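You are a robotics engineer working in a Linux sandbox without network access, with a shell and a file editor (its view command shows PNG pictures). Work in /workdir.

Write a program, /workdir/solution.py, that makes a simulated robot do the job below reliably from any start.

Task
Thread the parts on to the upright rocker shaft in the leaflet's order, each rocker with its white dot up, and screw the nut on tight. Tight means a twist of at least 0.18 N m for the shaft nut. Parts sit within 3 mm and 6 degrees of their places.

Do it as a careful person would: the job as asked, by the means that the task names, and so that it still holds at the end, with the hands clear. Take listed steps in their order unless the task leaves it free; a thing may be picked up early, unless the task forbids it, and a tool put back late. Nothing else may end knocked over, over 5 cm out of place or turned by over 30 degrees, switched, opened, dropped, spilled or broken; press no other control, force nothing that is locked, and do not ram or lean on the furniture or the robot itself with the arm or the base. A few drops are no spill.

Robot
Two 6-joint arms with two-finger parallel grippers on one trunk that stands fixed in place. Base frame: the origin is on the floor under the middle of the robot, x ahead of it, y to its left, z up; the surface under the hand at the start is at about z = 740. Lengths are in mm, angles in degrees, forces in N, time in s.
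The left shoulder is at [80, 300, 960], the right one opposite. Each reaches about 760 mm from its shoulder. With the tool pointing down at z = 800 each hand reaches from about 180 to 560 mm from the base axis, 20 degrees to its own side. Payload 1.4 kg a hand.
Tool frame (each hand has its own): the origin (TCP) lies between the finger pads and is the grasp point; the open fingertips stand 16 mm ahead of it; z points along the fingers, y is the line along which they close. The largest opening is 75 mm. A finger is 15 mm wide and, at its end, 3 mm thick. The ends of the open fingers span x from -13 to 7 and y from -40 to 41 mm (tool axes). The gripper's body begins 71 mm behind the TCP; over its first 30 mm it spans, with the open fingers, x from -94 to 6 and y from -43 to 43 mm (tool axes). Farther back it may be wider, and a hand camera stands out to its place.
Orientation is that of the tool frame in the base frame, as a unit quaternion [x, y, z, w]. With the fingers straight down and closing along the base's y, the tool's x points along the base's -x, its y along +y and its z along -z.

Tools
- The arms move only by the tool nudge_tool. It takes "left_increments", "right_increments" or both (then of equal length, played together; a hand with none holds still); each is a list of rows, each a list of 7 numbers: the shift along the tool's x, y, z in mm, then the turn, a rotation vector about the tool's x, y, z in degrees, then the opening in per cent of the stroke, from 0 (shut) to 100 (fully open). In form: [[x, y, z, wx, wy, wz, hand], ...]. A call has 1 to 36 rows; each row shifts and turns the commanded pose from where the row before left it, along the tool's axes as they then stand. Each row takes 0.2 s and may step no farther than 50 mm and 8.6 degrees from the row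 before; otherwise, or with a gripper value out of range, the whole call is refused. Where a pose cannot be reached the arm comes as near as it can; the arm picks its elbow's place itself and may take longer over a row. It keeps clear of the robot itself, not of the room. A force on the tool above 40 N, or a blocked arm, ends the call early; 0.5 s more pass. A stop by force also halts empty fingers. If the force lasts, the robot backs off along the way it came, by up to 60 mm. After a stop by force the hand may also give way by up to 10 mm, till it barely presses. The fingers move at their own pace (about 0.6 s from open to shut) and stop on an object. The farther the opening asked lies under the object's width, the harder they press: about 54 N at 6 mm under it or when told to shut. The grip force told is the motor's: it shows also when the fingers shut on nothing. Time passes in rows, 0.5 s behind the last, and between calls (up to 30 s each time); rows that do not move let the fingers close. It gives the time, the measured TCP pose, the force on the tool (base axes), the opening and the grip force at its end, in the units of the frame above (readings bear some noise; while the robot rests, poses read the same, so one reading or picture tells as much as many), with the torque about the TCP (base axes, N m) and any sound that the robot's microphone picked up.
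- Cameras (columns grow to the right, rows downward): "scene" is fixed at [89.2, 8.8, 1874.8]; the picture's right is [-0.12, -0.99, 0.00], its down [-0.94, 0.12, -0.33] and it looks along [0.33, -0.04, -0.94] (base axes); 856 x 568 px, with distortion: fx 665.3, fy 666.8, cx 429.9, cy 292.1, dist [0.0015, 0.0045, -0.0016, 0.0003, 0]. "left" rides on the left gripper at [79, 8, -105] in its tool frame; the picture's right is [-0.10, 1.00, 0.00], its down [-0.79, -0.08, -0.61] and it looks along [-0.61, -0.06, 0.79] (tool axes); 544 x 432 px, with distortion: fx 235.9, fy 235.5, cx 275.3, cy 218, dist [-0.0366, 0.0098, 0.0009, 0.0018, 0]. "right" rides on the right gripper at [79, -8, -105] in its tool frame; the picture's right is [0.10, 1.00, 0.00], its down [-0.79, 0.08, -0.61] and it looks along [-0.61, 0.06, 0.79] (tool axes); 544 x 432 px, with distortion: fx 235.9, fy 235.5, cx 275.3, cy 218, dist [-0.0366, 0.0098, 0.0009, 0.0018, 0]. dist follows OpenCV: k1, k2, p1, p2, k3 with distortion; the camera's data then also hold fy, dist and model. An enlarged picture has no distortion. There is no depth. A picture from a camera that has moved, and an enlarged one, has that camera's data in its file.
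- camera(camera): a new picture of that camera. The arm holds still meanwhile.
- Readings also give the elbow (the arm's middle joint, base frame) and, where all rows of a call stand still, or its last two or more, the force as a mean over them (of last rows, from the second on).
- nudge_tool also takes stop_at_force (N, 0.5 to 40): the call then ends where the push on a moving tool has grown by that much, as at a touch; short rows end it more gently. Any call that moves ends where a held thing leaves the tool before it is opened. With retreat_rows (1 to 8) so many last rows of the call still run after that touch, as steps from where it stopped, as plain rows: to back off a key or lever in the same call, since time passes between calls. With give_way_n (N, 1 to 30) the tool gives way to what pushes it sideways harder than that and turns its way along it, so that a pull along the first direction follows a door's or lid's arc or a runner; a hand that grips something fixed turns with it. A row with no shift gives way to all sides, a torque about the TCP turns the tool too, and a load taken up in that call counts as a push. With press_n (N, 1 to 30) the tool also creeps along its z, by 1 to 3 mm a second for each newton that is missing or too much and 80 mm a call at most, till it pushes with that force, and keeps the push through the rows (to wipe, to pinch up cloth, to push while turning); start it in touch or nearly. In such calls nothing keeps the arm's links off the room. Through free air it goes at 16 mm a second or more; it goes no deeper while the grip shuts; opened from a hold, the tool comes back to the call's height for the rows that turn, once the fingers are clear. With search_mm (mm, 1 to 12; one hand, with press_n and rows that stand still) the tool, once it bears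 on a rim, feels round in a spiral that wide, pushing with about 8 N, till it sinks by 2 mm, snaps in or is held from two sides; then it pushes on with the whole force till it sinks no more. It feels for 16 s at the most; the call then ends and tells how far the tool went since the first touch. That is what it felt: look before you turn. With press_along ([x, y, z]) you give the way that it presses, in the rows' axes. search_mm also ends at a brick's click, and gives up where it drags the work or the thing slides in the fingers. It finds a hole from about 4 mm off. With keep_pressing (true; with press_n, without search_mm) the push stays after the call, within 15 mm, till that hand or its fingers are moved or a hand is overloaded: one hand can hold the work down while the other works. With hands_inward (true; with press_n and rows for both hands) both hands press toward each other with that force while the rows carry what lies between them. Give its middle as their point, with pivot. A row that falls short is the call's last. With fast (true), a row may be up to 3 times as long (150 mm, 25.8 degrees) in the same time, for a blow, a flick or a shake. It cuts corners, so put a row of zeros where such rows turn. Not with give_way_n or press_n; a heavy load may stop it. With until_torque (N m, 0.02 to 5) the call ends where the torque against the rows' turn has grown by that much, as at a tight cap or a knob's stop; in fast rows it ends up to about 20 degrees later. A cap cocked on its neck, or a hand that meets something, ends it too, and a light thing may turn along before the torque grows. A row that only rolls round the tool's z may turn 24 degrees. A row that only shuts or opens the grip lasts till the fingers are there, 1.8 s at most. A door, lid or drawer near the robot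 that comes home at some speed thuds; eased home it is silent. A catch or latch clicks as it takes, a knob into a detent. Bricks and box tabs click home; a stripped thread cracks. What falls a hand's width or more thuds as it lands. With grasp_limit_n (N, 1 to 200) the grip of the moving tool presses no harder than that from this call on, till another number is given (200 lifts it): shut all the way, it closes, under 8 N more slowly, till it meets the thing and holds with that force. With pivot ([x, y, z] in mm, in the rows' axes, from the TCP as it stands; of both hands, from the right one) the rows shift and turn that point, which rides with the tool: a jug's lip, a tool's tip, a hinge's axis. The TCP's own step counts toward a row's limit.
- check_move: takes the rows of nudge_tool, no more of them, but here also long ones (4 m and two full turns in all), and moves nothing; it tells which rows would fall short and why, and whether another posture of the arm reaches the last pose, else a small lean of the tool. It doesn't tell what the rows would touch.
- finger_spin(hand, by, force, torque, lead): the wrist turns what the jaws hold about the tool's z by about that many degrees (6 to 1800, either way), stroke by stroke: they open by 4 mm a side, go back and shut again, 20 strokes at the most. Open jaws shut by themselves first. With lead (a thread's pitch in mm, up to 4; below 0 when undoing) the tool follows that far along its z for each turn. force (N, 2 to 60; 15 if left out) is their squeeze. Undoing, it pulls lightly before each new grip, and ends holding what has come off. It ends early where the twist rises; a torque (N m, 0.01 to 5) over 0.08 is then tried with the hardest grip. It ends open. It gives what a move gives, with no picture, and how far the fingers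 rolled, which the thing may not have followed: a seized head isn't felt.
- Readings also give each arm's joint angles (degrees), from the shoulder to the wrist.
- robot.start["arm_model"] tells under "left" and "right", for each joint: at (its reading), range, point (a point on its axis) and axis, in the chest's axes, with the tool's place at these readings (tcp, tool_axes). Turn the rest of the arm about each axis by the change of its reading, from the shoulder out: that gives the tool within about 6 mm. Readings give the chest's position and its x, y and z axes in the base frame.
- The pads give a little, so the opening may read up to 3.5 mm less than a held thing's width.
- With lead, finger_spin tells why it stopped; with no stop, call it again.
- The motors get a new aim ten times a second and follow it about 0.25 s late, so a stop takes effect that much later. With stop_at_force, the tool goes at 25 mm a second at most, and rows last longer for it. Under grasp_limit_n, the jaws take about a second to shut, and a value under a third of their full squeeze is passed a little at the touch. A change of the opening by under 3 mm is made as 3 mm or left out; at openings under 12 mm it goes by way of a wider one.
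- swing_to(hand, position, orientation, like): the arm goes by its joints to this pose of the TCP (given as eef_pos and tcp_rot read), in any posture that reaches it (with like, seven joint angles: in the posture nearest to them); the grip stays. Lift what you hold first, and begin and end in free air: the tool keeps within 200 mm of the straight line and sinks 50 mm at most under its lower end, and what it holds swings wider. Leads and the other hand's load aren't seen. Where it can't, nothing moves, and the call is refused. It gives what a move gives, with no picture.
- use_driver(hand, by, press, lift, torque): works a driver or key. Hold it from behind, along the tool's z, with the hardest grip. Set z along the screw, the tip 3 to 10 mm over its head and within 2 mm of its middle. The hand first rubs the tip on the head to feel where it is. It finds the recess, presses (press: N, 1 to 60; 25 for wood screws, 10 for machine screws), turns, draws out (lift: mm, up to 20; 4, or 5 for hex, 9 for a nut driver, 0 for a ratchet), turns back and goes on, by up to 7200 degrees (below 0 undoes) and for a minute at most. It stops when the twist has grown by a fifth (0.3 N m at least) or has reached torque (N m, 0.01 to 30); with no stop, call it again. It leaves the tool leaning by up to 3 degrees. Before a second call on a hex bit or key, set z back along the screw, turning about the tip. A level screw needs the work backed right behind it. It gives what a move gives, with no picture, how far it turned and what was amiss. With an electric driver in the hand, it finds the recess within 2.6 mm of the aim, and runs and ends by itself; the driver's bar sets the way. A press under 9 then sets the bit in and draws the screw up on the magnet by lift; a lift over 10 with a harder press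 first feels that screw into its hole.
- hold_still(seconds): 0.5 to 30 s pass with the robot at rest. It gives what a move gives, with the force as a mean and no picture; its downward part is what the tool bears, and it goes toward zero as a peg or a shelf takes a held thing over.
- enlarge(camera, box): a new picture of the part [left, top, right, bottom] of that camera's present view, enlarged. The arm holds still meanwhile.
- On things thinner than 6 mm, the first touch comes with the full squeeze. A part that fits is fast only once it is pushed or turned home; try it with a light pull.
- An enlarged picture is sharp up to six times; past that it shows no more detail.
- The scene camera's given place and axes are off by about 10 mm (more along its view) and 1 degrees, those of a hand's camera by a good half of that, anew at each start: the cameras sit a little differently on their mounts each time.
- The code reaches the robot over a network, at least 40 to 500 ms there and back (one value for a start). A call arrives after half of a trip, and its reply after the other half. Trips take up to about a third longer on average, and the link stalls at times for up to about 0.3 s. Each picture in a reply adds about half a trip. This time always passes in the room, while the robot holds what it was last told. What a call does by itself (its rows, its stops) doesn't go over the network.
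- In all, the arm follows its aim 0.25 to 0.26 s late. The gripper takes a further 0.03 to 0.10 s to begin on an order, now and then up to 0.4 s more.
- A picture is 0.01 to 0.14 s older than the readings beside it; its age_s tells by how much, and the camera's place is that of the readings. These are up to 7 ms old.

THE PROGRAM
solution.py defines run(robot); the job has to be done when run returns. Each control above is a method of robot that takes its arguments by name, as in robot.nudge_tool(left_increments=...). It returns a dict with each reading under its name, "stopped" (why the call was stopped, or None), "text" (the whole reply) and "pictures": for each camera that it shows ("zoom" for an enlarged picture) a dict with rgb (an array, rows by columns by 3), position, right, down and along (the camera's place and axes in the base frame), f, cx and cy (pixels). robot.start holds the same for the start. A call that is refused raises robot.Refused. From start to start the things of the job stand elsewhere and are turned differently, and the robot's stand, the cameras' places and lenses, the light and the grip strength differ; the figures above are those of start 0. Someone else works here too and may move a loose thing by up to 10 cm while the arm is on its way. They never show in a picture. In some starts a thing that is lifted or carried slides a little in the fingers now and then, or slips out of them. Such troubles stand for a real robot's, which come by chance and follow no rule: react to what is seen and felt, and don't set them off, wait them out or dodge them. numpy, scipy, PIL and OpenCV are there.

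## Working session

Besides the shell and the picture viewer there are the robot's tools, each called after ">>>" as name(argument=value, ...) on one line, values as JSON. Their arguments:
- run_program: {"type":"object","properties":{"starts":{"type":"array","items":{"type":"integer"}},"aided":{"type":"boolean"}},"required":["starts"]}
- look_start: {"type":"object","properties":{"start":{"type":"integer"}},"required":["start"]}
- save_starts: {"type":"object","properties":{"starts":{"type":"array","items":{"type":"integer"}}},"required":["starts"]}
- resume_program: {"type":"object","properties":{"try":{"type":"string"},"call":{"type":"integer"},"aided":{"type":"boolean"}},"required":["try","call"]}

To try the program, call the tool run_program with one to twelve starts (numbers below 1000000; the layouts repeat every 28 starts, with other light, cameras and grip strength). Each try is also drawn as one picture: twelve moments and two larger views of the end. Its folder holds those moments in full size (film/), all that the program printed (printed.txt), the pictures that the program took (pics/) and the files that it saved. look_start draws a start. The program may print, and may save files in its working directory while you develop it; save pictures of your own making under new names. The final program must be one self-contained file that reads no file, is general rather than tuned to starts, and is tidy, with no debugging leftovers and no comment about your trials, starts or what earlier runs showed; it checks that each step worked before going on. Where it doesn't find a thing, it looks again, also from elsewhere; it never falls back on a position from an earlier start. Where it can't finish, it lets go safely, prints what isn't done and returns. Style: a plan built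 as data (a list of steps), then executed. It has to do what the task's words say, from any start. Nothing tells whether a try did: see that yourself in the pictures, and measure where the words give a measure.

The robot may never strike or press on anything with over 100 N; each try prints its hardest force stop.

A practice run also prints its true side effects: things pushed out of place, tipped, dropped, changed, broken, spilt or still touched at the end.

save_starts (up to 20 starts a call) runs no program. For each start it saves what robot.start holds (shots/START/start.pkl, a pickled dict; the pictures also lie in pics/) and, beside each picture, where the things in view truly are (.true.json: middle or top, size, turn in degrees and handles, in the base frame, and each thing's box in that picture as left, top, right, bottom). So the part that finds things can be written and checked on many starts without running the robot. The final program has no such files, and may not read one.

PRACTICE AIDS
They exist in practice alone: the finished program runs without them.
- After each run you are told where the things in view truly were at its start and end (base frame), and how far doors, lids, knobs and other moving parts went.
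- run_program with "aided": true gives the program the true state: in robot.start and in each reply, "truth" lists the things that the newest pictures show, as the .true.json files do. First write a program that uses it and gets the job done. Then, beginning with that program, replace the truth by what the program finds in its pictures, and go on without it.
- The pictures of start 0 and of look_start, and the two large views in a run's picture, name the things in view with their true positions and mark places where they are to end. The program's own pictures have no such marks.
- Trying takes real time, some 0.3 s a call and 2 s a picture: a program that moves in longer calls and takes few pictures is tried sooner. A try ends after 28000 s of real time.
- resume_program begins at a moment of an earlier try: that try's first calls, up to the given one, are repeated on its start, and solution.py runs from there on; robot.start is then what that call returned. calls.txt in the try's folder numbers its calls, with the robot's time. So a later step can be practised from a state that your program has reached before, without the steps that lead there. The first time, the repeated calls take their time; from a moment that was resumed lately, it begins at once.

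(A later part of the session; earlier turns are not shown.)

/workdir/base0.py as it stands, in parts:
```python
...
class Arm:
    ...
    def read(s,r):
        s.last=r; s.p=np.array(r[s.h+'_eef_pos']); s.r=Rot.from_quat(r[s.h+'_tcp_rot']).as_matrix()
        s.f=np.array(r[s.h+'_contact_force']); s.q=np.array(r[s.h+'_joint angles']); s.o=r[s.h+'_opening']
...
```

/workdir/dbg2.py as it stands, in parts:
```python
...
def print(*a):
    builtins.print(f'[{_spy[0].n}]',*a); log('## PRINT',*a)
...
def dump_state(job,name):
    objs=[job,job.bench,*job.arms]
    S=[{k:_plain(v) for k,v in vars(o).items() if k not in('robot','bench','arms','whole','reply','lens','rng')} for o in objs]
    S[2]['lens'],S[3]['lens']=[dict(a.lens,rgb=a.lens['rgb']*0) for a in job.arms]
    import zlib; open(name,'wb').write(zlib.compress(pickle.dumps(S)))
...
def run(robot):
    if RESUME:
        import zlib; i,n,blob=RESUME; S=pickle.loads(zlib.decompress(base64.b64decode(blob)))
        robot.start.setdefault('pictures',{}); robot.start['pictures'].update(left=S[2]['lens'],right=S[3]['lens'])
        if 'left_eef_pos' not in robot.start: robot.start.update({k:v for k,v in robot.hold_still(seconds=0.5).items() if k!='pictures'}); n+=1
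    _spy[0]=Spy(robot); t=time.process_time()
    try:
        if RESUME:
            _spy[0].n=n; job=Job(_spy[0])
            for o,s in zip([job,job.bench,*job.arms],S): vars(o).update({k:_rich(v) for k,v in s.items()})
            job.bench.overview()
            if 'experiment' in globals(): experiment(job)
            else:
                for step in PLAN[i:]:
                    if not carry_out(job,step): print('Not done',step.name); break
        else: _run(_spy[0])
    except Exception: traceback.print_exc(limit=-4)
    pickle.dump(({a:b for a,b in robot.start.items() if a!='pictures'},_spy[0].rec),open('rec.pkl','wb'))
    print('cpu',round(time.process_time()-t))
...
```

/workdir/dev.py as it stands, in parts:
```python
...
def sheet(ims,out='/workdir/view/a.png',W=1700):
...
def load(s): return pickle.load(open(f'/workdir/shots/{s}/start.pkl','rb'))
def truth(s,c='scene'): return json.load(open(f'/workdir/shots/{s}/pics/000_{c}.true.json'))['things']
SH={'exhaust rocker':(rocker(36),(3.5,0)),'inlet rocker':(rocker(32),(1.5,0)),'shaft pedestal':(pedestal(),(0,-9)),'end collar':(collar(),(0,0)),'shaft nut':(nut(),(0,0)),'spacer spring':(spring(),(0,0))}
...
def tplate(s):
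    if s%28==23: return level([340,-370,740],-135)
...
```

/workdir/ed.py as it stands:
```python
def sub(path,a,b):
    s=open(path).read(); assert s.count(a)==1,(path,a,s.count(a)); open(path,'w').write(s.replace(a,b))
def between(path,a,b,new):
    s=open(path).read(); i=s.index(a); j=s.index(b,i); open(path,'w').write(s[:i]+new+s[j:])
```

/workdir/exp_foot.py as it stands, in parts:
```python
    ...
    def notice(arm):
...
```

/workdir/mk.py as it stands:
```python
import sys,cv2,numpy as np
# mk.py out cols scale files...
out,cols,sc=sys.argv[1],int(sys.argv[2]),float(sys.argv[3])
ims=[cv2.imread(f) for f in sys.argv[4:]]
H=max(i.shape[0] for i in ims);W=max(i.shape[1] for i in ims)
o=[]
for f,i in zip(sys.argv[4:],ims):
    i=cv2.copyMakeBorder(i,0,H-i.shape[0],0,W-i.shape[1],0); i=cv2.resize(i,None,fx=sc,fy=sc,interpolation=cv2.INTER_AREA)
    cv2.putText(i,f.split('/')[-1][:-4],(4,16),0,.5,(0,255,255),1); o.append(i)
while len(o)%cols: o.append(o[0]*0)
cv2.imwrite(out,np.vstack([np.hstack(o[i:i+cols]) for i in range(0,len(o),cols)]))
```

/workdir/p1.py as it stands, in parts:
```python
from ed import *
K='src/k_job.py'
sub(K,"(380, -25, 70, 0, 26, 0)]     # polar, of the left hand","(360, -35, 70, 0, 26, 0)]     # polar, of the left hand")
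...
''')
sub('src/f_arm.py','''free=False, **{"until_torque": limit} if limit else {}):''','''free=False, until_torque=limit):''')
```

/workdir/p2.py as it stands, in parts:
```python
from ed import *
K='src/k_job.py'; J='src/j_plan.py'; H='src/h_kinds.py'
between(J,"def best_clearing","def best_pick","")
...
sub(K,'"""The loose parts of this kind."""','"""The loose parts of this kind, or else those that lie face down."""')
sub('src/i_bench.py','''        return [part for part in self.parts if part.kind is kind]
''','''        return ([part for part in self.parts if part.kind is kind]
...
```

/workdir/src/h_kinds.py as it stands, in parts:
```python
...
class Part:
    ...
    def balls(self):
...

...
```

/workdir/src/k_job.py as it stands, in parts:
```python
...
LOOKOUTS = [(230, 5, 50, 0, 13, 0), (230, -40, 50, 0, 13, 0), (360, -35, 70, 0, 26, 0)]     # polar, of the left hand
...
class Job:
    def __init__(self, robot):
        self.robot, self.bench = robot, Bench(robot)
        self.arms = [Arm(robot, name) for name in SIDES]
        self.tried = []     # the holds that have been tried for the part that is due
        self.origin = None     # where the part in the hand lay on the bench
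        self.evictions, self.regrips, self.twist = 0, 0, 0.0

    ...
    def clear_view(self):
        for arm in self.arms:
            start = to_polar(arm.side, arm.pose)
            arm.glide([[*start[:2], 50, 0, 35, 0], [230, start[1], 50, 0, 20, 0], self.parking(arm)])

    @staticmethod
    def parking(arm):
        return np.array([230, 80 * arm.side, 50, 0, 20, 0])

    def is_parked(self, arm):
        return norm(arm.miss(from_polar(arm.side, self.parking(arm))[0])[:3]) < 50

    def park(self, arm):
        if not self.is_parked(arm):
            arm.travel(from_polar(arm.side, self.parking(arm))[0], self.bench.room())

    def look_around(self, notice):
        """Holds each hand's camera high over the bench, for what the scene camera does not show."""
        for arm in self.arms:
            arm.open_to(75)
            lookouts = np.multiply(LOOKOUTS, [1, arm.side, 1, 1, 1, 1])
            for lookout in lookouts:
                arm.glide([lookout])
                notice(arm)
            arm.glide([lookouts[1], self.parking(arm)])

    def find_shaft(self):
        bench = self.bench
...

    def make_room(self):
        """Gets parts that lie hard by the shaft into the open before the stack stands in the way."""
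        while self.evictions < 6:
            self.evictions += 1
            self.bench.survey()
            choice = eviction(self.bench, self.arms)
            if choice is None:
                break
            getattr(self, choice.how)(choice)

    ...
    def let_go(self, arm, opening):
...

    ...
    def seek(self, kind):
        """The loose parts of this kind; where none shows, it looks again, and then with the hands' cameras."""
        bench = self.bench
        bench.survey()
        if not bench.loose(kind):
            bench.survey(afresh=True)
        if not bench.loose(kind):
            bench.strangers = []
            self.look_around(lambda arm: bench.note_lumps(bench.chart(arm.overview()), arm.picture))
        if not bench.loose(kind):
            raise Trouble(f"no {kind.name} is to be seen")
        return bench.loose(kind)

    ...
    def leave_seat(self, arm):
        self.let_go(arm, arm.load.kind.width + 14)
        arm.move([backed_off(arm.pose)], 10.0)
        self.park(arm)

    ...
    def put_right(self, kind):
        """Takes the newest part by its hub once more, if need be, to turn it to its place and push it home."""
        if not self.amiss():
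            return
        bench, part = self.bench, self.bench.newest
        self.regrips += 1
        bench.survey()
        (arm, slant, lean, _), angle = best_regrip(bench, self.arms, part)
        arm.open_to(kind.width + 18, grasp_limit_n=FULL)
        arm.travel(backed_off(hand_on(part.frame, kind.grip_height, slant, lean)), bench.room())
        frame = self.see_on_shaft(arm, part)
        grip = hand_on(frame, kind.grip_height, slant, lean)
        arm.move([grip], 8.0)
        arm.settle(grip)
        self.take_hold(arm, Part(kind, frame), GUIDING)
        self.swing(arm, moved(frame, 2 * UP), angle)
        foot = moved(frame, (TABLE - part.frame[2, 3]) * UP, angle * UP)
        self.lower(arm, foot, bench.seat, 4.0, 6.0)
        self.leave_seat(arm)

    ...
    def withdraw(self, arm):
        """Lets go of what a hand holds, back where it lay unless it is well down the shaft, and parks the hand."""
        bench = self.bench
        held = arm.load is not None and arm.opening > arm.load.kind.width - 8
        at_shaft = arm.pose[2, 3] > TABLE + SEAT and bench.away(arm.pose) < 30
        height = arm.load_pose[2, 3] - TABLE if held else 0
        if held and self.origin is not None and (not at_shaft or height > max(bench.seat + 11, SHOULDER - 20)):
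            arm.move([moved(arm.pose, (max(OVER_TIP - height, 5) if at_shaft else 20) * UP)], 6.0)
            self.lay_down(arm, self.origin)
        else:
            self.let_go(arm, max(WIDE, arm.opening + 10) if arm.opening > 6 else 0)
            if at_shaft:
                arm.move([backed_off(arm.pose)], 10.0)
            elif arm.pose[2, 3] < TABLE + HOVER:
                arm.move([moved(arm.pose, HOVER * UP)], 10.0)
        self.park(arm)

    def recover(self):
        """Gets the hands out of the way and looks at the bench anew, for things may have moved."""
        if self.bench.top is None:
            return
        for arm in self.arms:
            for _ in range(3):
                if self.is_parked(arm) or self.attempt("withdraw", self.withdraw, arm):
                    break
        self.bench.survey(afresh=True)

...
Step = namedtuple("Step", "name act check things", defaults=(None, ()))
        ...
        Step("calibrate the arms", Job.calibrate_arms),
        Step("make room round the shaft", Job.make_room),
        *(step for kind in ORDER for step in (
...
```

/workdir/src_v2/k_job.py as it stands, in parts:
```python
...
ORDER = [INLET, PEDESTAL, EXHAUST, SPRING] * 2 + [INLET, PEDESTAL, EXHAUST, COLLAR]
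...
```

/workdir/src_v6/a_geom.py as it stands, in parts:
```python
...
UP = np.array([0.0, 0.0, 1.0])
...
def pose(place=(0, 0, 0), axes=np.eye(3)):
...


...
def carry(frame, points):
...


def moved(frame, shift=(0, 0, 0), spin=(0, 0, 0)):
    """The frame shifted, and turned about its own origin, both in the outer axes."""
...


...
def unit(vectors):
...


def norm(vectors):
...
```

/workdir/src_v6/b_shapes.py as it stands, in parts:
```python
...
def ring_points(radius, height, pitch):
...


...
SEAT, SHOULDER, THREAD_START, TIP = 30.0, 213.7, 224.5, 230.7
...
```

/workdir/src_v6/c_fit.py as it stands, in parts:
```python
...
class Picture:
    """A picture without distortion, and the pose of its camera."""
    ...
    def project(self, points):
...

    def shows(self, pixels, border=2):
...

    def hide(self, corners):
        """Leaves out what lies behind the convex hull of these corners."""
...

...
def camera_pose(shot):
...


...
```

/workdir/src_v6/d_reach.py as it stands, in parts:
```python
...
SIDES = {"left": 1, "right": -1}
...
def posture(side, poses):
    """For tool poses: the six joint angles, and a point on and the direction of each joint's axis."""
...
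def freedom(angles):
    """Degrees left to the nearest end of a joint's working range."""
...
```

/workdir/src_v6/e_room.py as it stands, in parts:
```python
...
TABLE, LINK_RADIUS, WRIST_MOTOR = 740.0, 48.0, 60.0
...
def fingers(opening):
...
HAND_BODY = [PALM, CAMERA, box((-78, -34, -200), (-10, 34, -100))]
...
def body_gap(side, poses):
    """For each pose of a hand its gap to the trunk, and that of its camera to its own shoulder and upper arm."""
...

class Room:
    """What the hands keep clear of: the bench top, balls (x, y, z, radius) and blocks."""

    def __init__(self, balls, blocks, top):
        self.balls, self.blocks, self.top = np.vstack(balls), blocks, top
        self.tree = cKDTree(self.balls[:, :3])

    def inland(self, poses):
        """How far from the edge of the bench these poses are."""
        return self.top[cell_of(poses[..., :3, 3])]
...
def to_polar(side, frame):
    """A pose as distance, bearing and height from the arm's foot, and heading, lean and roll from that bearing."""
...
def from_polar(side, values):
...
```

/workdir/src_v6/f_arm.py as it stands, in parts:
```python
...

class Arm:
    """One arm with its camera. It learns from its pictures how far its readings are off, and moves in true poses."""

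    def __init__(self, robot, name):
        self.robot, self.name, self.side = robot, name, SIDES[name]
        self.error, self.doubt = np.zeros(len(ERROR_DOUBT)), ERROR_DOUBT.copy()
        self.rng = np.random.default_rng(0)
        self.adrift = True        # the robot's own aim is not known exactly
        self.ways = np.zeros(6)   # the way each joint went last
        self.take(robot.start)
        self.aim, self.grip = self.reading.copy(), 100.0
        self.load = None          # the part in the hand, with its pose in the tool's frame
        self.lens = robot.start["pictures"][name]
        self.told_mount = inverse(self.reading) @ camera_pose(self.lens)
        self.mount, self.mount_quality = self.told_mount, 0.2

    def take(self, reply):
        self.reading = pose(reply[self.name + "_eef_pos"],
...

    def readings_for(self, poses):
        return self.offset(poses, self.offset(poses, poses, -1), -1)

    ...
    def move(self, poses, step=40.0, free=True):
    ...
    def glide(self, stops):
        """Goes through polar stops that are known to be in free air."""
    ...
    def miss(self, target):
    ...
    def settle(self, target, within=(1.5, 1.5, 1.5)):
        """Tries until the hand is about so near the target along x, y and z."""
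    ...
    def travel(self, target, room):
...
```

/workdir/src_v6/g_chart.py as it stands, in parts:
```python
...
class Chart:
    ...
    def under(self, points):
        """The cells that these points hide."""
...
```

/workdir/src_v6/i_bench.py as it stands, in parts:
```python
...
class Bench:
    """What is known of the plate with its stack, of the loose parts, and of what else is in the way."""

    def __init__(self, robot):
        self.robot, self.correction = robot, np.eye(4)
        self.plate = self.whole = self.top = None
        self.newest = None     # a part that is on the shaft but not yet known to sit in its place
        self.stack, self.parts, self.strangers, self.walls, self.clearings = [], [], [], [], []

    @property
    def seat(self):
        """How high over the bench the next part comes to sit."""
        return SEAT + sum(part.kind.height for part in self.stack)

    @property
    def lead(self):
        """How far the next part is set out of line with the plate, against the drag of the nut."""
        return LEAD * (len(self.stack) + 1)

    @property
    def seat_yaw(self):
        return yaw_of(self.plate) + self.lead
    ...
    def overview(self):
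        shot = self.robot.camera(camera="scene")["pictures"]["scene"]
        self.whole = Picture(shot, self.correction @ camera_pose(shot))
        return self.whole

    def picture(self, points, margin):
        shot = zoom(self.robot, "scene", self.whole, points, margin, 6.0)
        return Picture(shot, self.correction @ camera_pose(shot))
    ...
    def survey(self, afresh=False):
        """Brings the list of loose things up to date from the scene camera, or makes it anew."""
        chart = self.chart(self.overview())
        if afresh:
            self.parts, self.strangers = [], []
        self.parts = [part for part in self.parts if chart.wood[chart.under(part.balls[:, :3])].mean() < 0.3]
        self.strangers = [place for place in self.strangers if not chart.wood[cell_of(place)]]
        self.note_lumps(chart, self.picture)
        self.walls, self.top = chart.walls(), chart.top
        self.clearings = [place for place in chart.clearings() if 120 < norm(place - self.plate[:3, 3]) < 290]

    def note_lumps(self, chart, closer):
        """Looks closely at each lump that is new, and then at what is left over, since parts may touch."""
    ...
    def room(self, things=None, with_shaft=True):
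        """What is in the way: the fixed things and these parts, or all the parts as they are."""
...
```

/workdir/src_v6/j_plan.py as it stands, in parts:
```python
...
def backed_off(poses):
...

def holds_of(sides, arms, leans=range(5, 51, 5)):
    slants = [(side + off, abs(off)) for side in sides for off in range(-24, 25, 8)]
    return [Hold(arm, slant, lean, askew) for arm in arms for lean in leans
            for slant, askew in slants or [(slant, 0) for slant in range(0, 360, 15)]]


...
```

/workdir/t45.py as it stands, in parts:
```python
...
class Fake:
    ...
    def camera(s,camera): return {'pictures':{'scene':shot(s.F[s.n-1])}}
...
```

>>> save_starts(starts=[339,340,341,342,343,344,345,346,347,348,349,350,351,352,353,354,355,356,357,358])

```text
shots/339: start.pkl, pics/000_scene.true.json, pics/000_right.true.json, pics/000_left.true.json
shots/340: start.pkl, pics/000_scene.true.json, pics/000_right.true.json, pics/000_left.true.json
shots/341: start.pkl, pics/000_scene.true.json, pics/000_right.true.json, pics/000_left.true.json
shots/342: start.pkl, pics/000_scene.true.json, pics/000_right.true.json, pics/000_left.true.json
shots/343: start.pkl, pics/000_scene.true.json, pics/000_right.true.json, pics/000_left.true.json
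shots/344: start.pkl, pics/000_scene.true.json, pics/000_right.true.json, pics/000_left.true.json
shots/345: start.pkl, pics/000_scene.true.json, pics/000_right.true.json, pics/000_left.true.json
shots/346: start.pkl, pics/000_scene.true.json, pics/000_right.true.json, pics/000_left.true.json
shots/347: start.pkl, pics/000_scene.true.json, pics/000_right.true.json, pics/000_left.true.json
shots/348: start.pkl, pics/000_scene.true.json, pics/000_right.true.json, pics/000_left.true.json
shots/349: start.pkl, pics/000_scene.true.json, pics/000_right.true.json, pics/000_left.true.json
shots/350: start.pkl, pics/000_scene.true.json, pics/000_right.true.json, pics/000_left.true.json
shots/351: start.pkl, pics/000_scene.true.json, pics/000_right.true.json, pics/000_left.true.json
shots/352: start.pkl, pics/000_scene.true.json, pics/000_right.true.json, pics/000_left.true.json
shots/353: start.pkl, pics/000_scene.true.json, pics/000_right.true.json, pics/000_left.true.json
shots/354: start.pkl, pics/000_scene.true.json, pics/000_right.true.json, pics/000_left.true.json
shots/355: start.pkl, pics/000_scene.true.json, pics/000_right.true.json, pics/000_left.true.json
shots/356: start.pkl, pics/000_scene.true.json, pics/000_right.true.json, pics/000_left.true.json
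shots/357: start.pkl, pics/000_scene.true.json, pics/000_right.true.json, pics/000_left.true.json
shots/358: start.pkl, pics/000_scene.true.json, pics/000_right.true.json, pics/000_left.true.json
```

>>> save_starts(starts=[359,360,361,362,363,364,365,366,367,368,369,370,371,372,373,374,375,376,377,378])

```text
shots/359: start.pkl, pics/000_scene.true.json, pics/000_right.true.json, pics/000_left.true.json
shots/360: start.pkl, pics/000_scene.true.json, pics/000_right.true.json, pics/000_left.true.json
shots/361: start.pkl, pics/000_scene.true.json, pics/000_right.true.json, pics/000_left.true.json
shots/362: start.pkl, pics/000_scene.true.json, pics/000_right.true.json, pics/000_left.true.json
shots/363: start.pkl, pics/000_scene.true.json, pics/000_right.true.json, pics/000_left.true.json
shots/364: start.pkl, pics/000_scene.true.json, pics/000_right.true.json, pics/000_left.true.json
shots/365: start.pkl, pics/000_scene.true.json, pics/000_right.true.json, pics/000_left.true.json
shots/366: start.pkl, pics/000_scene.true.json, pics/000_right.true.json, pics/000_left.true.json
shots/367: start.pkl, pics/000_scene.true.json, pics/000_right.true.json, pics/000_left.true.json
shots/368: start.pkl, pics/000_scene.true.json, pics/000_right.true.json, pics/000_left.true.json
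shots/369: start.pkl, pics/000_scene.true.json, pics/000_right.true.json, pics/000_left.true.json
shots/370: start.pkl, pics/000_scene.true.json, pics/000_right.true.json, pics/000_left.true.json
shots/371: start.pkl, pics/000_scene.true.json, pics/000_right.true.json, pics/000_left.true.json
shots/372: start.pkl, pics/000_scene.true.json, pics/000_right.true.json, pics/000_left.true.json
shots/373: start.pkl, pics/000_scene.true.json, pics/000_right.true.json, pics/000_left.true.json
shots/374: start.pkl, pics/000_scene.true.json, pics/000_right.true.json, pics/000_left.true.json
shots/375: start.pkl, pics/000_scene.true.json, pics/000_right.true.json, pics/000_left.true.json
shots/376: start.pkl, pics/000_scene.true.json, pics/000_right.true.json, pics/000_left.true.json
shots/377: start.pkl, pics/000_scene.true.json, pics/000_right.true.json, pics/000_left.true.json
shots/378: start.pkl, pics/000_scene.true.json, pics/000_right.true.json, pics/000_left.true.json
```

>>> save_starts(starts=[379,380,381,382,383,384,385,386,387,388,389,390,391,392,393,394,395,396,397,398])

```text
shots/379: start.pkl, pics/000_scene.true.json, pics/000_right.true.json, pics/000_left.true.json
shots/380: start.pkl, pics/000_scene.true.json, pics/000_right.true.json, pics/000_left.true.json
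shots/381: start.pkl, pics/000_scene.true.json, pics/000_right.true.json, pics/000_left.true.json
shots/382: start.pkl, pics/000_scene.true.json, pics/000_right.true.json, pics/000_left.true.json
shots/383: start.pkl, pics/000_scene.true.json, pics/000_right.true.json, pics/000_left.true.json
shots/384: start.pkl, pics/000_scene.true.json, pics/000_right.true.json, pics/000_left.true.json
shots/385: start.pkl, pics/000_scene.true.json, pics/000_right.true.json, pics/000_left.true.json
shots/386: start.pkl, pics/000_scene.true.json, pics/000_right.true.json, pics/000_left.true.json
shots/387: start.pkl, pics/000_scene.true.json, pics/000_right.true.json, pics/000_left.true.json
shots/388: start.pkl, pics/000_scene.true.json, pics/000_right.true.json, pics/000_left.true.json
shots/389: start.pkl, pics/000_scene.true.json, pics/000_right.true.json, pics/000_left.true.json
shots/390: start.pkl, pics/000_scene.true.json, pics/000_right.true.json, pics/000_left.true.json
shots/391: start.pkl, pics/000_scene.true.json, pics/000_right.true.json, pics/000_left.true.json
shots/392: start.pkl, pics/000_scene.true.json, pics/000_right.true.json, pics/000_left.true.json
shots/393: start.pkl, pics/000_scene.true.json, pics/000_right.true.json, pics/000_left.true.json
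shots/394: start.pkl, pics/000_scene.true.json, pics/000_right.true.json, pics/000_left.true.json
shots/395: start.pkl, pics/000_scene.true.json, pics/000_right.true.json, pics/000_left.true.json
shots/396: start.pkl, pics/000_scene.true.json, pics/000_right.true.json, pics/000_left.true.json
shots/397: start.pkl, pics/000_scene.true.json, pics/000_right.true.json, pics/000_left.true.json
shots/398: start.pkl, pics/000_scene.true.json, pics/000_right.true.json, pics/000_left.true.json
```

```bash
cd /workdir && cat > t80.py <<'E'
import glob,json,numpy as np
R=[]
for f in sorted(glob.glob('shots/*/pics/000_scene.json'),key=lambda f:int(f.split('/')[1])):
    d=json.load(open(f)); s=int(f.split('/')[1]); R.append((round(np.degrees(np.arcsin(-d['along'][2]))),s,s%28,np.round(d['position']).astype(int).tolist(),round(d['f'])))
R.sort(); print(len(R))
for r in R[:22]: print(r)
E
python3 t80.py
```

```text
128
(23, 236, 12, [-195, -698, 1295], 620)
(35, 393, 1, [376, -851, 1445], 586)
(46, 392, 0, [3, 428, 1671], 767)
(49, 307, 27, [-28, -726, 1881], 767)
(51, 315, 7, [205, 505, 1632], 572)
(52, 396, 4, [20, -373, 1685], 751)
(53, 345, 9, [-26, 290, 1700], 715)
(54, 300, 20, [-72, -584, 1946], 767)
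(54, 309, 1, [-29, 327, 1724], 764)
(54, 386, 22, [-287, 750, 2235], 767)
(59, 14, 14, [240, 444, 1682], 700)
(61, 388, 24, [26, 11, 1475], 364)
(63, 352, 16, [24, 2, 1473], 405)
(64, 331, 23, [299, 122, 1911], 767)
(65, 387, 23, [336, 110, 1918], 767)
(65, 391, 27, [18, 76, 1781], 767)
(66, 23, 23, [371, 108, 1919], 767)
(66, 340, 4, [61, -360, 2107], 767)
(67, 303, 23, [337, 83, 1927], 767)
(67, 365, 1, [164, 233, 1846], 670)
(68, 311, 3, [147, -244, 1853], 767)
(68, 317, 9, [134, 168, 1822], 595)
```

```bash
cd /workdir && python3 - <<'E'
exec(open('dev.py').read())
ims=[]
for s in (236,393,392,307,315,396,345,300,309,386,388,352):
    im=cv2.resize(cv2.imread(f'shots/{s}/pics/000_scene.png'),None,fx=.62,fy=.62,interpolation=cv2.INTER_AREA); cv2.putText(im,str(s),(3,14),0,.5,(0,255,255)); ims.append(im)
sheet(ims,W=1600)
E
```

```text
(no output)
```

View /workdir/view/a.png

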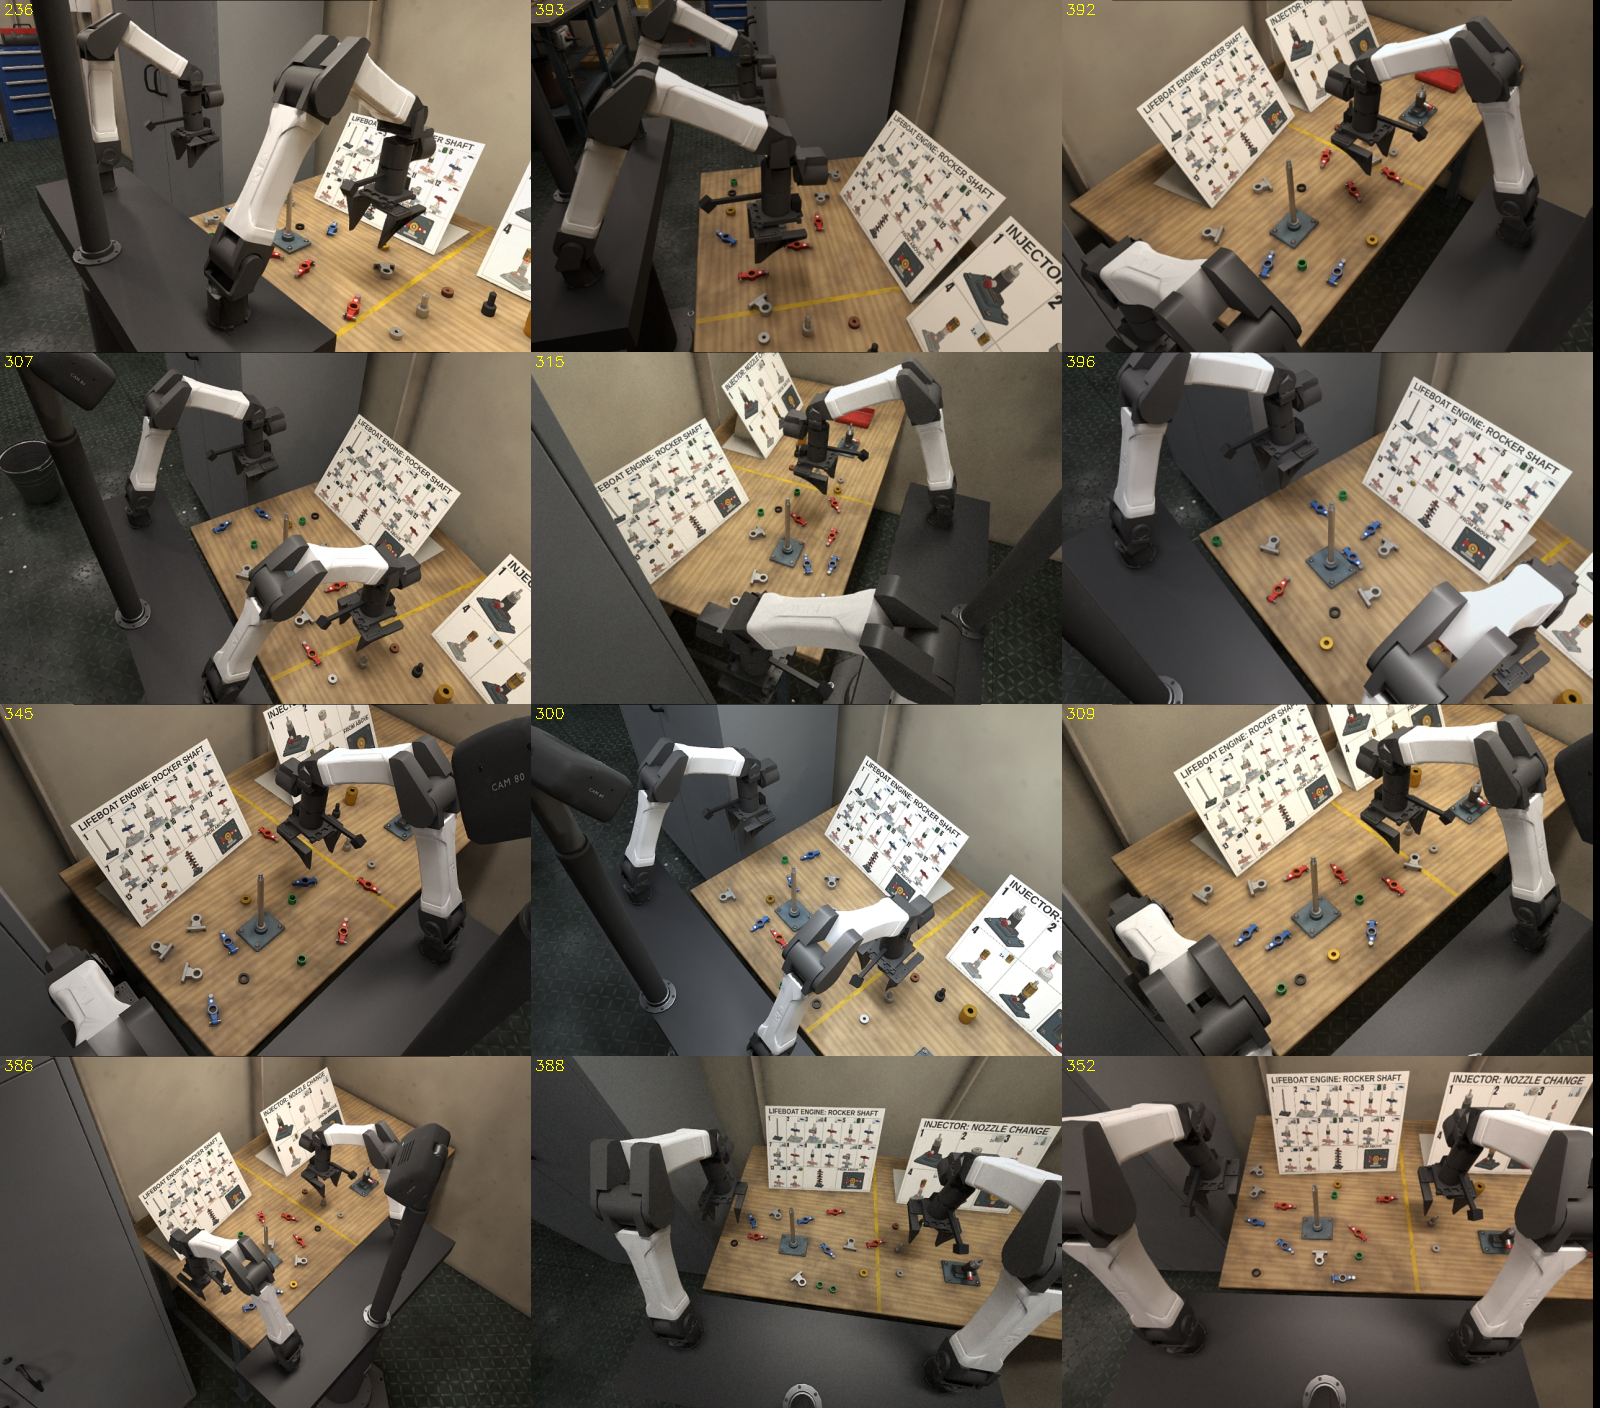

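```bash
cd /workdir && cp -r src src_v7 && python3 - <<'E'
from ed import sub
sub('src/e_room.py','''class Room:
''','''def arm_hulls(side, frame):
    """Sets of corners whose convex hulls cover an arm that has its hand in this pose."""
    _, (foot, shoulder, elbow, knuckle, wrist, _), axes = posture(side, frame)
    crook = elbow + 60 * np.cross(unit(knuckle - elbow), axes[2])
    links = [(foot - 70 * UP, shoulder), (shoulder, elbow), (elbow, crook, knuckle),
             (knuckle, wrist + WRIST_MOTOR * axes[4], wrist)]
    ball = 55 * unit(np.array(list(itertools.product((-1, 0, 1), repeat=3))))
    return ([np.vstack([joint + ball for joint in link]) for link in links]
            + [carry(frame, hull.corners) for hull in HAND_BODY + fingers(75)])


class Room:
''')
E
cat > t81.py <<'E'
exec(open('dev.py').read())
ims=[]
for s in (236,393,307,386,388,300):
    d=load(s); p=Picture(d['pictures']['scene'])
    for n,side in SIDES.items():
        T=pose(d[n+'_eef_pos'],Rotation.from_quat(d[n+'_tcp_rot']).as_matrix())
        for c in arm_hulls(side,T): p.hide(c)
    im=p.rgb[:,:,::-1].copy(); e=cv2.morphologyEx(p.hidden,cv2.MORPH_GRADIENT,np.ones((2,2))); im[e>0]=(0,255,0); ims.append(cv2.resize(im,None,fx=.62,fy=.62,interpolation=cv2.INTER_AREA))
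sheet(ims,W=1600)
E
python3 t81.py
```

```text
(no output)
```

View /workdir/view/a.png

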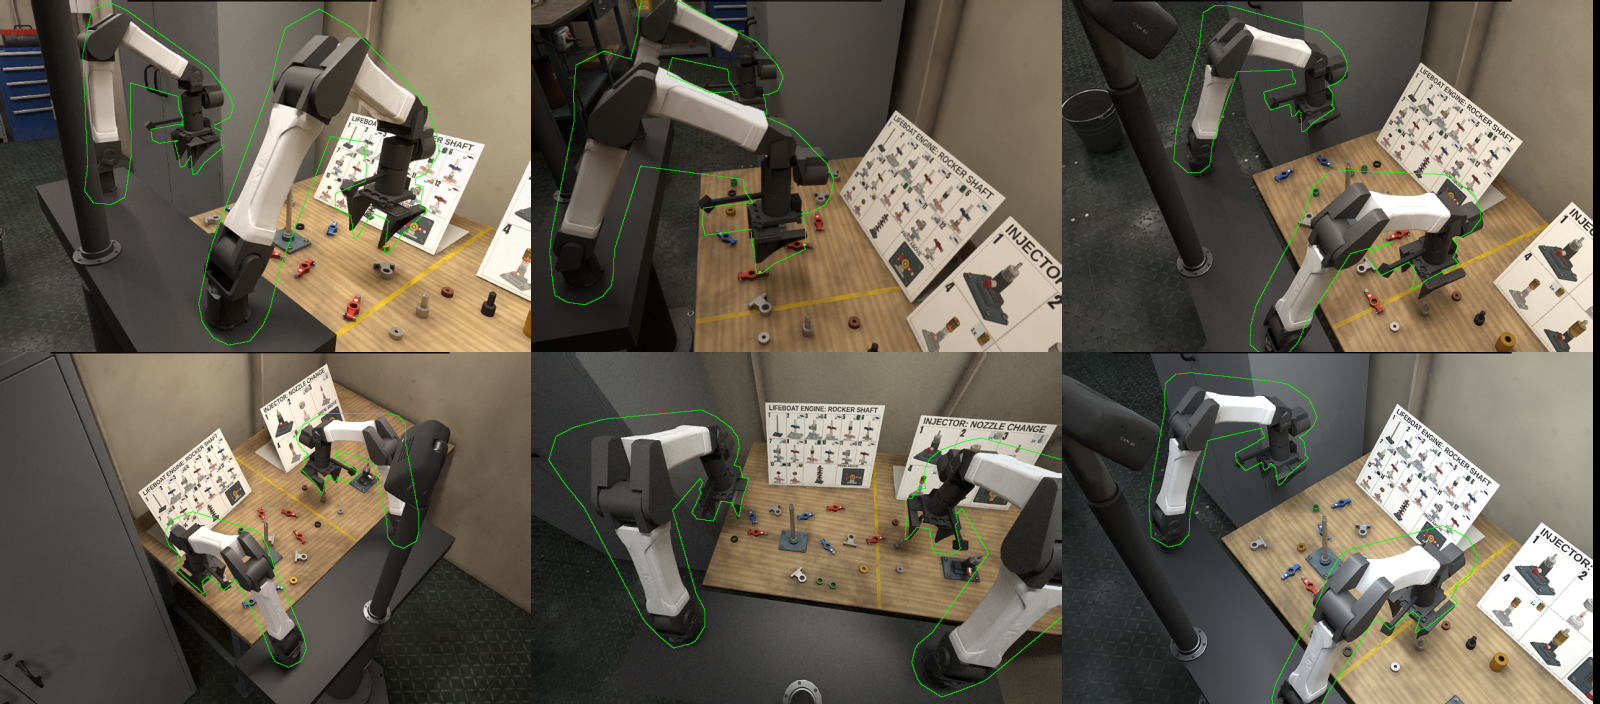

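```bash
cd /workdir && sed -i 's/    ball = 55 \* unit/    ball = LINK_RADIUS * unit/' src/e_room.py && cat > t82.py <<'E'
exec(open('dev.py').read())
P=np.array([tplate(s)[:2,3] for s in range(28)]); print('plates',P.min(0),P.max(0),np.sort(P[:,1]).round())
parts={s:np.array([t['centre'] for c in('scene','left','right') for t in truth(s,c) if t['name'] in SH]) for s in range(28)}
A=np.vstack([parts[s] for s in range(28) if s!=23]); print(A.mean(0),A.std(0),A.min(0),A.max(0))
PARKINGS=[(d,b,z,0,l,0) for b in (80,95,110,125,135) for d,z,l in ((230,50,20),(330,50,20),(430,0,20),(500,-60,30))]
for side in (1,-1):
    T=from_polar(side,np.multiply(PARKINGS,[1,side,1,1,1,1])); print(freedom(posture(side,T)[0]).round(),body_gap(side,T).round()); print(posture(side,T)[0][:4].round())
rng=np.random.default_rng(0)
W=np.vstack([rng.normal((450,-70,TABLE),(90,150,0),(300,3)),rng.normal((440,-40,TABLE+120),(35,45,60),(300,3))])
for s in sorted(int(f.split('/')[1]) for f in glob.glob('shots/*')):
    d=load(s); sh=dict(d['pictures']['scene'],dist=None); out=[]; hid=[Picture(sh),Picture(sh)]
    for n,side in SIDES.items():
        cost=[]
        for k,pk in enumerate(PARKINGS):
            p=Picture(sh)
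            for c in arm_hulls(side,from_polar(side,np.multiply(pk,[1,side,1,1,1,1]))[0]): p.hide(c)
            cost.append((-p.shows(p.project(W)).mean()+0.002*k,k,p))
        c,k,p=min(cost); out.append(PARKINGS[k][:2] if k else '-'); hid[0].hidden|=cost[0][2].hidden; hid[1].hidden|=p.hidden
    pl=tplate(s); col=np.vstack([carry(pl,ring_points(35,h,20)[0]) for h in range(30,231,20)]); U=np.unique(parts[s%28],axis=0)
    r=[(int((~p.shows(p.project(U))).sum()),round(1-p.shows(p.project(col)).mean(),2)) for p in hid]
    if out!=['-','-'] or r[1]!=(0,0): print(s,out,r)
E
python3 t82.py | sed 's/np.float64//g'
```

```text
plates [ 340. -370.] [555. 140.] [-370. -110. -110. -110. -110. -110. -110. -110.  -60.  -60.  -10.   40.   40.   40.   40.   40.   40.   40.   40.   40.   40.   40.   90.   90.   90.   90.   90.  140.]
[433.49 -11.19 747.69] [111.89 182.14   1.59] [ 229. -445.  744.] [726. 381. 750.]
[17. 20. 25. 47. 17. 20. 25. 45. 17. 20. 25. 30. 15. 15. 15. 15.  5.  5.  5.  5.] [ 38.  96. 142. 190.  38.  96. 142. 196.  38.  96. 128. 170.  38.  96. 128. 122.  38.  96. 115.  79.]
[[-80. -18. 112.  65.  90.   0.]
 [-80.   4.  94.  62.  90.   0.]
 [-80.  26.  77.  57.  90.   0.]
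 [-80.  35.  80.  35.  90.  -0.]]
[17. 20. 25. 47. 17. 20. 25. 45. 17. 20. 25. 30. 15. 15. 15. 15.  5.  5.  5.  5.] [ 38.  96. 142. 190.  38.  96. 142. 196.  38.  96. 128. 170.  38.  96. 128. 122.  38.  96. 115.  79.]
[[-80. -18. 112.  65.  90.   0.]
 [-80.   4.  94.  62.  90.   0.]
 [-80.  26.  77.  57.  90.   0.]
 [-80.  35.  80.  35.  90.  -0.]]
236 ['-', (500, 135)] [(10, (0.39)), (4, (0.0))]
300 ['-', (430, 80)] [(1, (0.0)), (0, (0.0))]
386 [(500, 80), '-'] [(3, (0.0)), (0, (0.0))]
```

```bash
cd /workdir && sed -i 's/^PARKINGS=.*/PARKINGS=[(d,b,z,0,l,0) for b in (80,105,130) for d,z,l in ((230,50,20),(340,50,20),(450,20,20))]/' t82.py && python3 t82.py | sed 's/np.float64//g' | tail -7; python3 mk.py view/a.png 1 0.7 runs/057_start236/film.png
```

```text
 [ -80.    6.   91.   63.   90.    0.]
 [ -80.   32.   64.   65.   90.    0.]
 [-105.  -18.  112.   65.   90.   -0.]]
236 ['-', (450, 130)] [(10, (0.39)), (4, (0.0))]
300 ['-', (450, 80)] [(1, (0.0)), (0, (0.0))]
307 ['-', (450, 80)] [(0, (0.0)), (0, (0.0))]
386 [(450, 80), '-'] [(3, (0.0)), (0, (0.0))]
```

View /workdir/view/a.png

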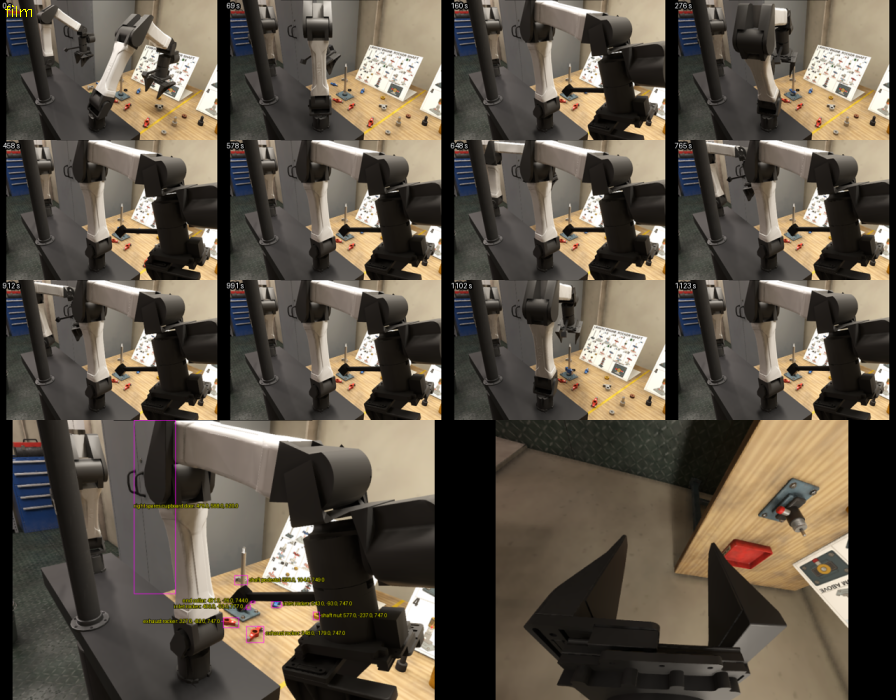

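```bash
cd /workdir && cat > t83.py <<'E'
exec(open('dev.py').read())
s=236; d=load(s); sh=dict(d['pictures']['scene'],dist=None); side=-1
U=np.unique(np.array([t['centre'] for c in('scene','left','right') for t in truth(s%28,c) if t['name'] in SH]),axis=0)
pl=tplate(s); col=np.vstack([carry(pl,ring_points(35,h,20)[0]) for h in range(30,231,20)])
rng=np.random.default_rng(0)
W=np.vstack([rng.normal((440,-10,TABLE),(100,170,0),(300,3)),rng.normal((440,0,TABLE+120),(50,70,60),(300,3))])
R=[]
for pk in itertools.product((230,340,450),(50,65,80,105,130),(50,150),[0],[20],[0]):
    T=from_polar(side,np.multiply(pk,[1,side,1,1,1,1])); p=Picture(sh); H=arm_hulls(side,T[0])
    for c in H: p.hide(c)
    R.append((round(1-p.shows(p.project(W)).mean(),2),pk[:3],round(freedom(posture(side,T)[0])[0]),round(norm(np.vstack(H)-p.frame[:3,3]).min()),int((~p.shows(p.project(U))).sum()),round(1-p.shows(p.project(col)).mean(),2)))
for r in sorted(R)[:16]: print(*r)
E
python3 t83.py
```

```text
0.19 (450, 130, 150) -19 26 4 0.0
0.2 (450, 130, 50) 9 53 4 0.0
0.22 (340, 130, 150) -7 60 4 0.0
0.23 (340, 130, 50) 10 94 4 0.0
0.24 (230, 50, 50) 17 409 4 0.08
0.24 (230, 50, 150) -5 411 6 0.0
0.24 (230, 65, 150) -5 353 5 0.0
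0.24 (230, 130, 50) 10 184 4 0.0
0.26 (230, 80, 150) -5 281 6 0.0
0.29 (230, 130, 150) -5 164 5 0.0
0.3 (230, 65, 50) 17 360 6 0.18
0.45 (230, 80, 50) 17 300 10 0.39
0.48 (340, 80, 50) 19 283 8 0.25
0.5 (340, 65, 50) 19 360 6 0.34
0.52 (340, 50, 50) 19 415 6 0.37
0.52 (340, 105, 50) 19 140 10 0.04
```

```bash
cd /workdir && python3 - <<'E'
from ed import sub
sub('src/k_job.py','''        self.robot, self.bench = robot, Bench(robot)
        self.arms = [Arm(robot, name) for name in SIDES]
''','''        self.arms = [Arm(robot, name) for name in SIDES]
        self.robot, self.bench = robot, Bench(robot, self.arms)
''')
sub('src/k_job.py','''            start = to_polar(arm.side, arm.pose)
            arm.glide([[*start[:2], 50, 0, 35, 0], [230, start[1], 50, 0, 20, 0], self.parking(arm)])

    @staticmethod
    def parking(arm):
        return np.array([230, 80 * arm.side, 50, 0, 20, 0])

    def is_parked(self, arm):
        return norm(arm.miss(from_polar(arm.side, self.parking(arm))[0])[:3]) < 50

    def park(self, arm):
        if not self.is_parked(arm):
            arm.travel(from_polar(arm.side, self.parking(arm))[0], self.bench.room())
''','''            distance, bearing = to_polar(arm.side, arm.pose)[:2]
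            arm.glide([(distance, bearing, 50, 0, 35, 0), folded(bearing), folded(arm.parking[1]), arm.parking])

    def park(self, arm):
        if not arm.is_parked:
            arm.travel(from_polar(arm.side, arm.parking)[0], self.bench.room())
''')
sub('src/k_job.py','''            lookouts = np.multiply(LOOKOUTS, [1, arm.side, 1, 1, 1, 1])
            for lookout in lookouts:
                arm.glide([lookout])
                notice(arm)
            arm.glide([lookouts[1], self.parking(arm)])
''','''            lookouts = np.multiply(LOOKOUTS, [1, arm.side, 1, 1, 1, 1])
            arm.glide([folded(arm.parking[1])])
            for lookout in lookouts:
                arm.glide([lookout])
                notice(arm)
            arm.glide([lookouts[1], folded(arm.parking[1]), arm.parking])
''')
sub('src/k_job.py','if self.is_parked(arm) or self.attempt','if arm.is_parked or self.attempt')
sub('src/k_job.py','''    def make_room(self):''','''    def find_parts(self):
        """Where parts are missing, looks for them with the hands' cameras."""
        bench = self.bench
        if len(bench.parts + bench.threaded) <= len(ORDER):
            self.search_bench()

    def search_bench(self):
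        bench = self.bench
        bench.strangers = []
        self.look_around(lambda arm: bench.note_lumps(bench.chart(arm.overview()), arm.picture))

    def make_room(self):''')
sub('src/k_job.py','''            bench.strangers = []
            self.look_around(lambda arm: bench.note_lumps(bench.chart(arm.overview()), arm.picture))
        if not bench.loose''','''            self.search_bench()
        if not bench.loose''')
sub('src/k_job.py','''        Step("make room round''','''        Step("find the parts", Job.find_parts),
        Step("make room round''')
sub('src/k_job.py','''        self.let_go(arm, arm.load.kind.width + 14)
        arm.move([backed_off(arm.pose)], 10.0)
''','''        self.let_go(arm, arm.load.kind.width + 14)
        arm.move(way_out(arm.pose), 10.0)
''')
sub('src/k_job.py','''            if at_shaft:
                arm.move([backed_off(arm.pose)], 10.0)''','''            if at_shaft:
                arm.move(way_out(arm.pose), 10.0)''')
sub('src/k_job.py','''        arm.move([grip], 8.0)
        arm.settle(grip)''','''        arm.move([way_out(grip)[0], grip], 8.0)
        arm.settle(grip)''')
sub('src/j_plan.py','''def holds_of(''','''def way_out(frame):
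    """The way of an open hand from the shaft: first up, for it trails too low to pass over what juts out."""
    return [moved(frame, 15 * UP), backed_off(frame)]


def holds_of(''')
sub('src/f_arm.py','''class Arm:
''','''def folded(bearing):
    return np.array([230, bearing, 50, 0, 20, 0])


def best_parking(side, shot):
    """The polar pose at an arm's own side in which it hides the least of the work from the scene camera."""
    rng = np.random.default_rng(0)
    work = np.vstack([rng.normal((440, -10, TABLE), (100, 150, 0), (300, 3)),
                      rng.normal((440, 0, TABLE + TIP / 2), (50, 70, 60), (300, 3))])

    def merit(stop):
        picture, hulls = Picture(dict(shot, dist=None)), arm_hulls(side, from_polar(side, stop)[0])
        for corners in hulls:
            picture.hide(corners)
        close = norm(np.vstack(hulls) - picture.frame[:3, 3]).min() < 150
        return picture.shows(picture.project(work)).mean() - close - (stop[0] + 4 * abs(stop[1])) / 20000

    return max((folded(bearing * side) + [out, 0, -out / 7, 0, 0, 0]
                for bearing in (80, 105, 130) for out in (0, 110, 220)), key=merit)


class Arm:
''')
sub('src/f_arm.py','''        self.mount, self.mount_quality = self.told_mount, 0.2
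''','''        self.mount, self.mount_quality = self.told_mount, 0.2
        self.parking = best_parking(self.side, robot.start["pictures"]["scene"])
''')
sub('src/f_arm.py','''    def readings_for(''','''    @property
    def is_parked(self):
        return norm(self.miss(from_polar(self.side, self.parking)[0])[:3]) < 60

    def readings_for(''')
sub('src/i_bench.py','''    def __init__(self, robot):
        self.robot, self.correction = robot, np.eye(4)''','''    def __init__(self, robot, arms):
        self.robot, self.arms, self.correction = robot, arms, np.eye(4)''')
sub('src/i_bench.py','''        self.whole = Picture(shot, self.correction @ camera_pose(shot))
''','''        self.whole = Picture(shot, self.correction @ camera_pose(shot))
        for arm in self.arms:
            for corners in arm_hulls(arm.side, arm.pose):
                self.whole.hide(corners)
''')
sub('src/i_bench.py','''        """Brings the list of loose things up to date from the scene camera, or makes it anew."""
        chart = self.chart(self.overview())
        if afresh:
            self.parts, self.strangers = [], []
''','''        """Brings the list of loose things up to date from the scene camera, or makes it anew for all that it shows."""
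        chart = self.chart(self.overview())
        if afresh:
            covered = chart.known | ~chart.seen
            self.parts = [part for part in self.parts if covered[chart.under(part.balls[:, :3])].any()]
            self.strangers = []
''')
sub('dbg2.py',"if k not in('robot','bench','arms','whole','reply','lens','rng')","if k not in('robot','bench','arms','whole','reply','lens','rng')")
sub('dbg2.py',"robot.start['pictures'].update(left=S[2]['lens'],right=S[3]['lens'])","robot.start['pictures'].update(left=S[2]['lens'],right=S[3]['lens'],scene=dict(S[2]['lens'],position=[0,0,9000]))")
E
grep -E "choice|stack|PRINT|STEP|evict|lump.*None" runs/057_start226/log.txt | grep -v "> mount" | cut -c1-180 | tail -42 | head -30
```

```text
## lump [ 454. -336.] None
## lump [626. 186.] None
## lump [650. 208.] None
## lump [ 388. -268.] None
## PRINT thread on a blue inlet rocker: no blue inlet rocker is to be seen
## lump [642. 200.] None
## lump [ 556. -420.] None
## lump [ 546. -338.] None
## lump [ 356. -338.] None
## lump [ 448. -340.] None
## lump [ 390. -266.] None
## lump [ 514. -268.] None
## stack blue inlet rocker None truth [('inl', 777.0, -89.0, 0), ('sha', 793.0, -90.0, 0), ('exh', 809.0, -88.0, 0), ('spa', 826.0, -109.0, 0), ('inl', 843.0, -89.0, 0), ('sha', 85
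## lump [640. 198.] None
## lump [ 556. -420.] None
## lump [ 546. -338.] None
## lump [ 358. -338.] None
## lump [ 448. -338.] None
## lump [ 514. -268.] None
## lump [640. 194.] None
## lump [ 586. -254.] None
## lump [ 510. -256.] None
## lump [ 538. -330.] None
## lump [ 550. -414.] None
## lump [ 602. -256.] None
## lump [ 358. -336.] None
## lump [ 454. -254.] None
## lump [ 452. -346.] None
## lump [652. 220.] None
## lump [ 442. -268.] None
```

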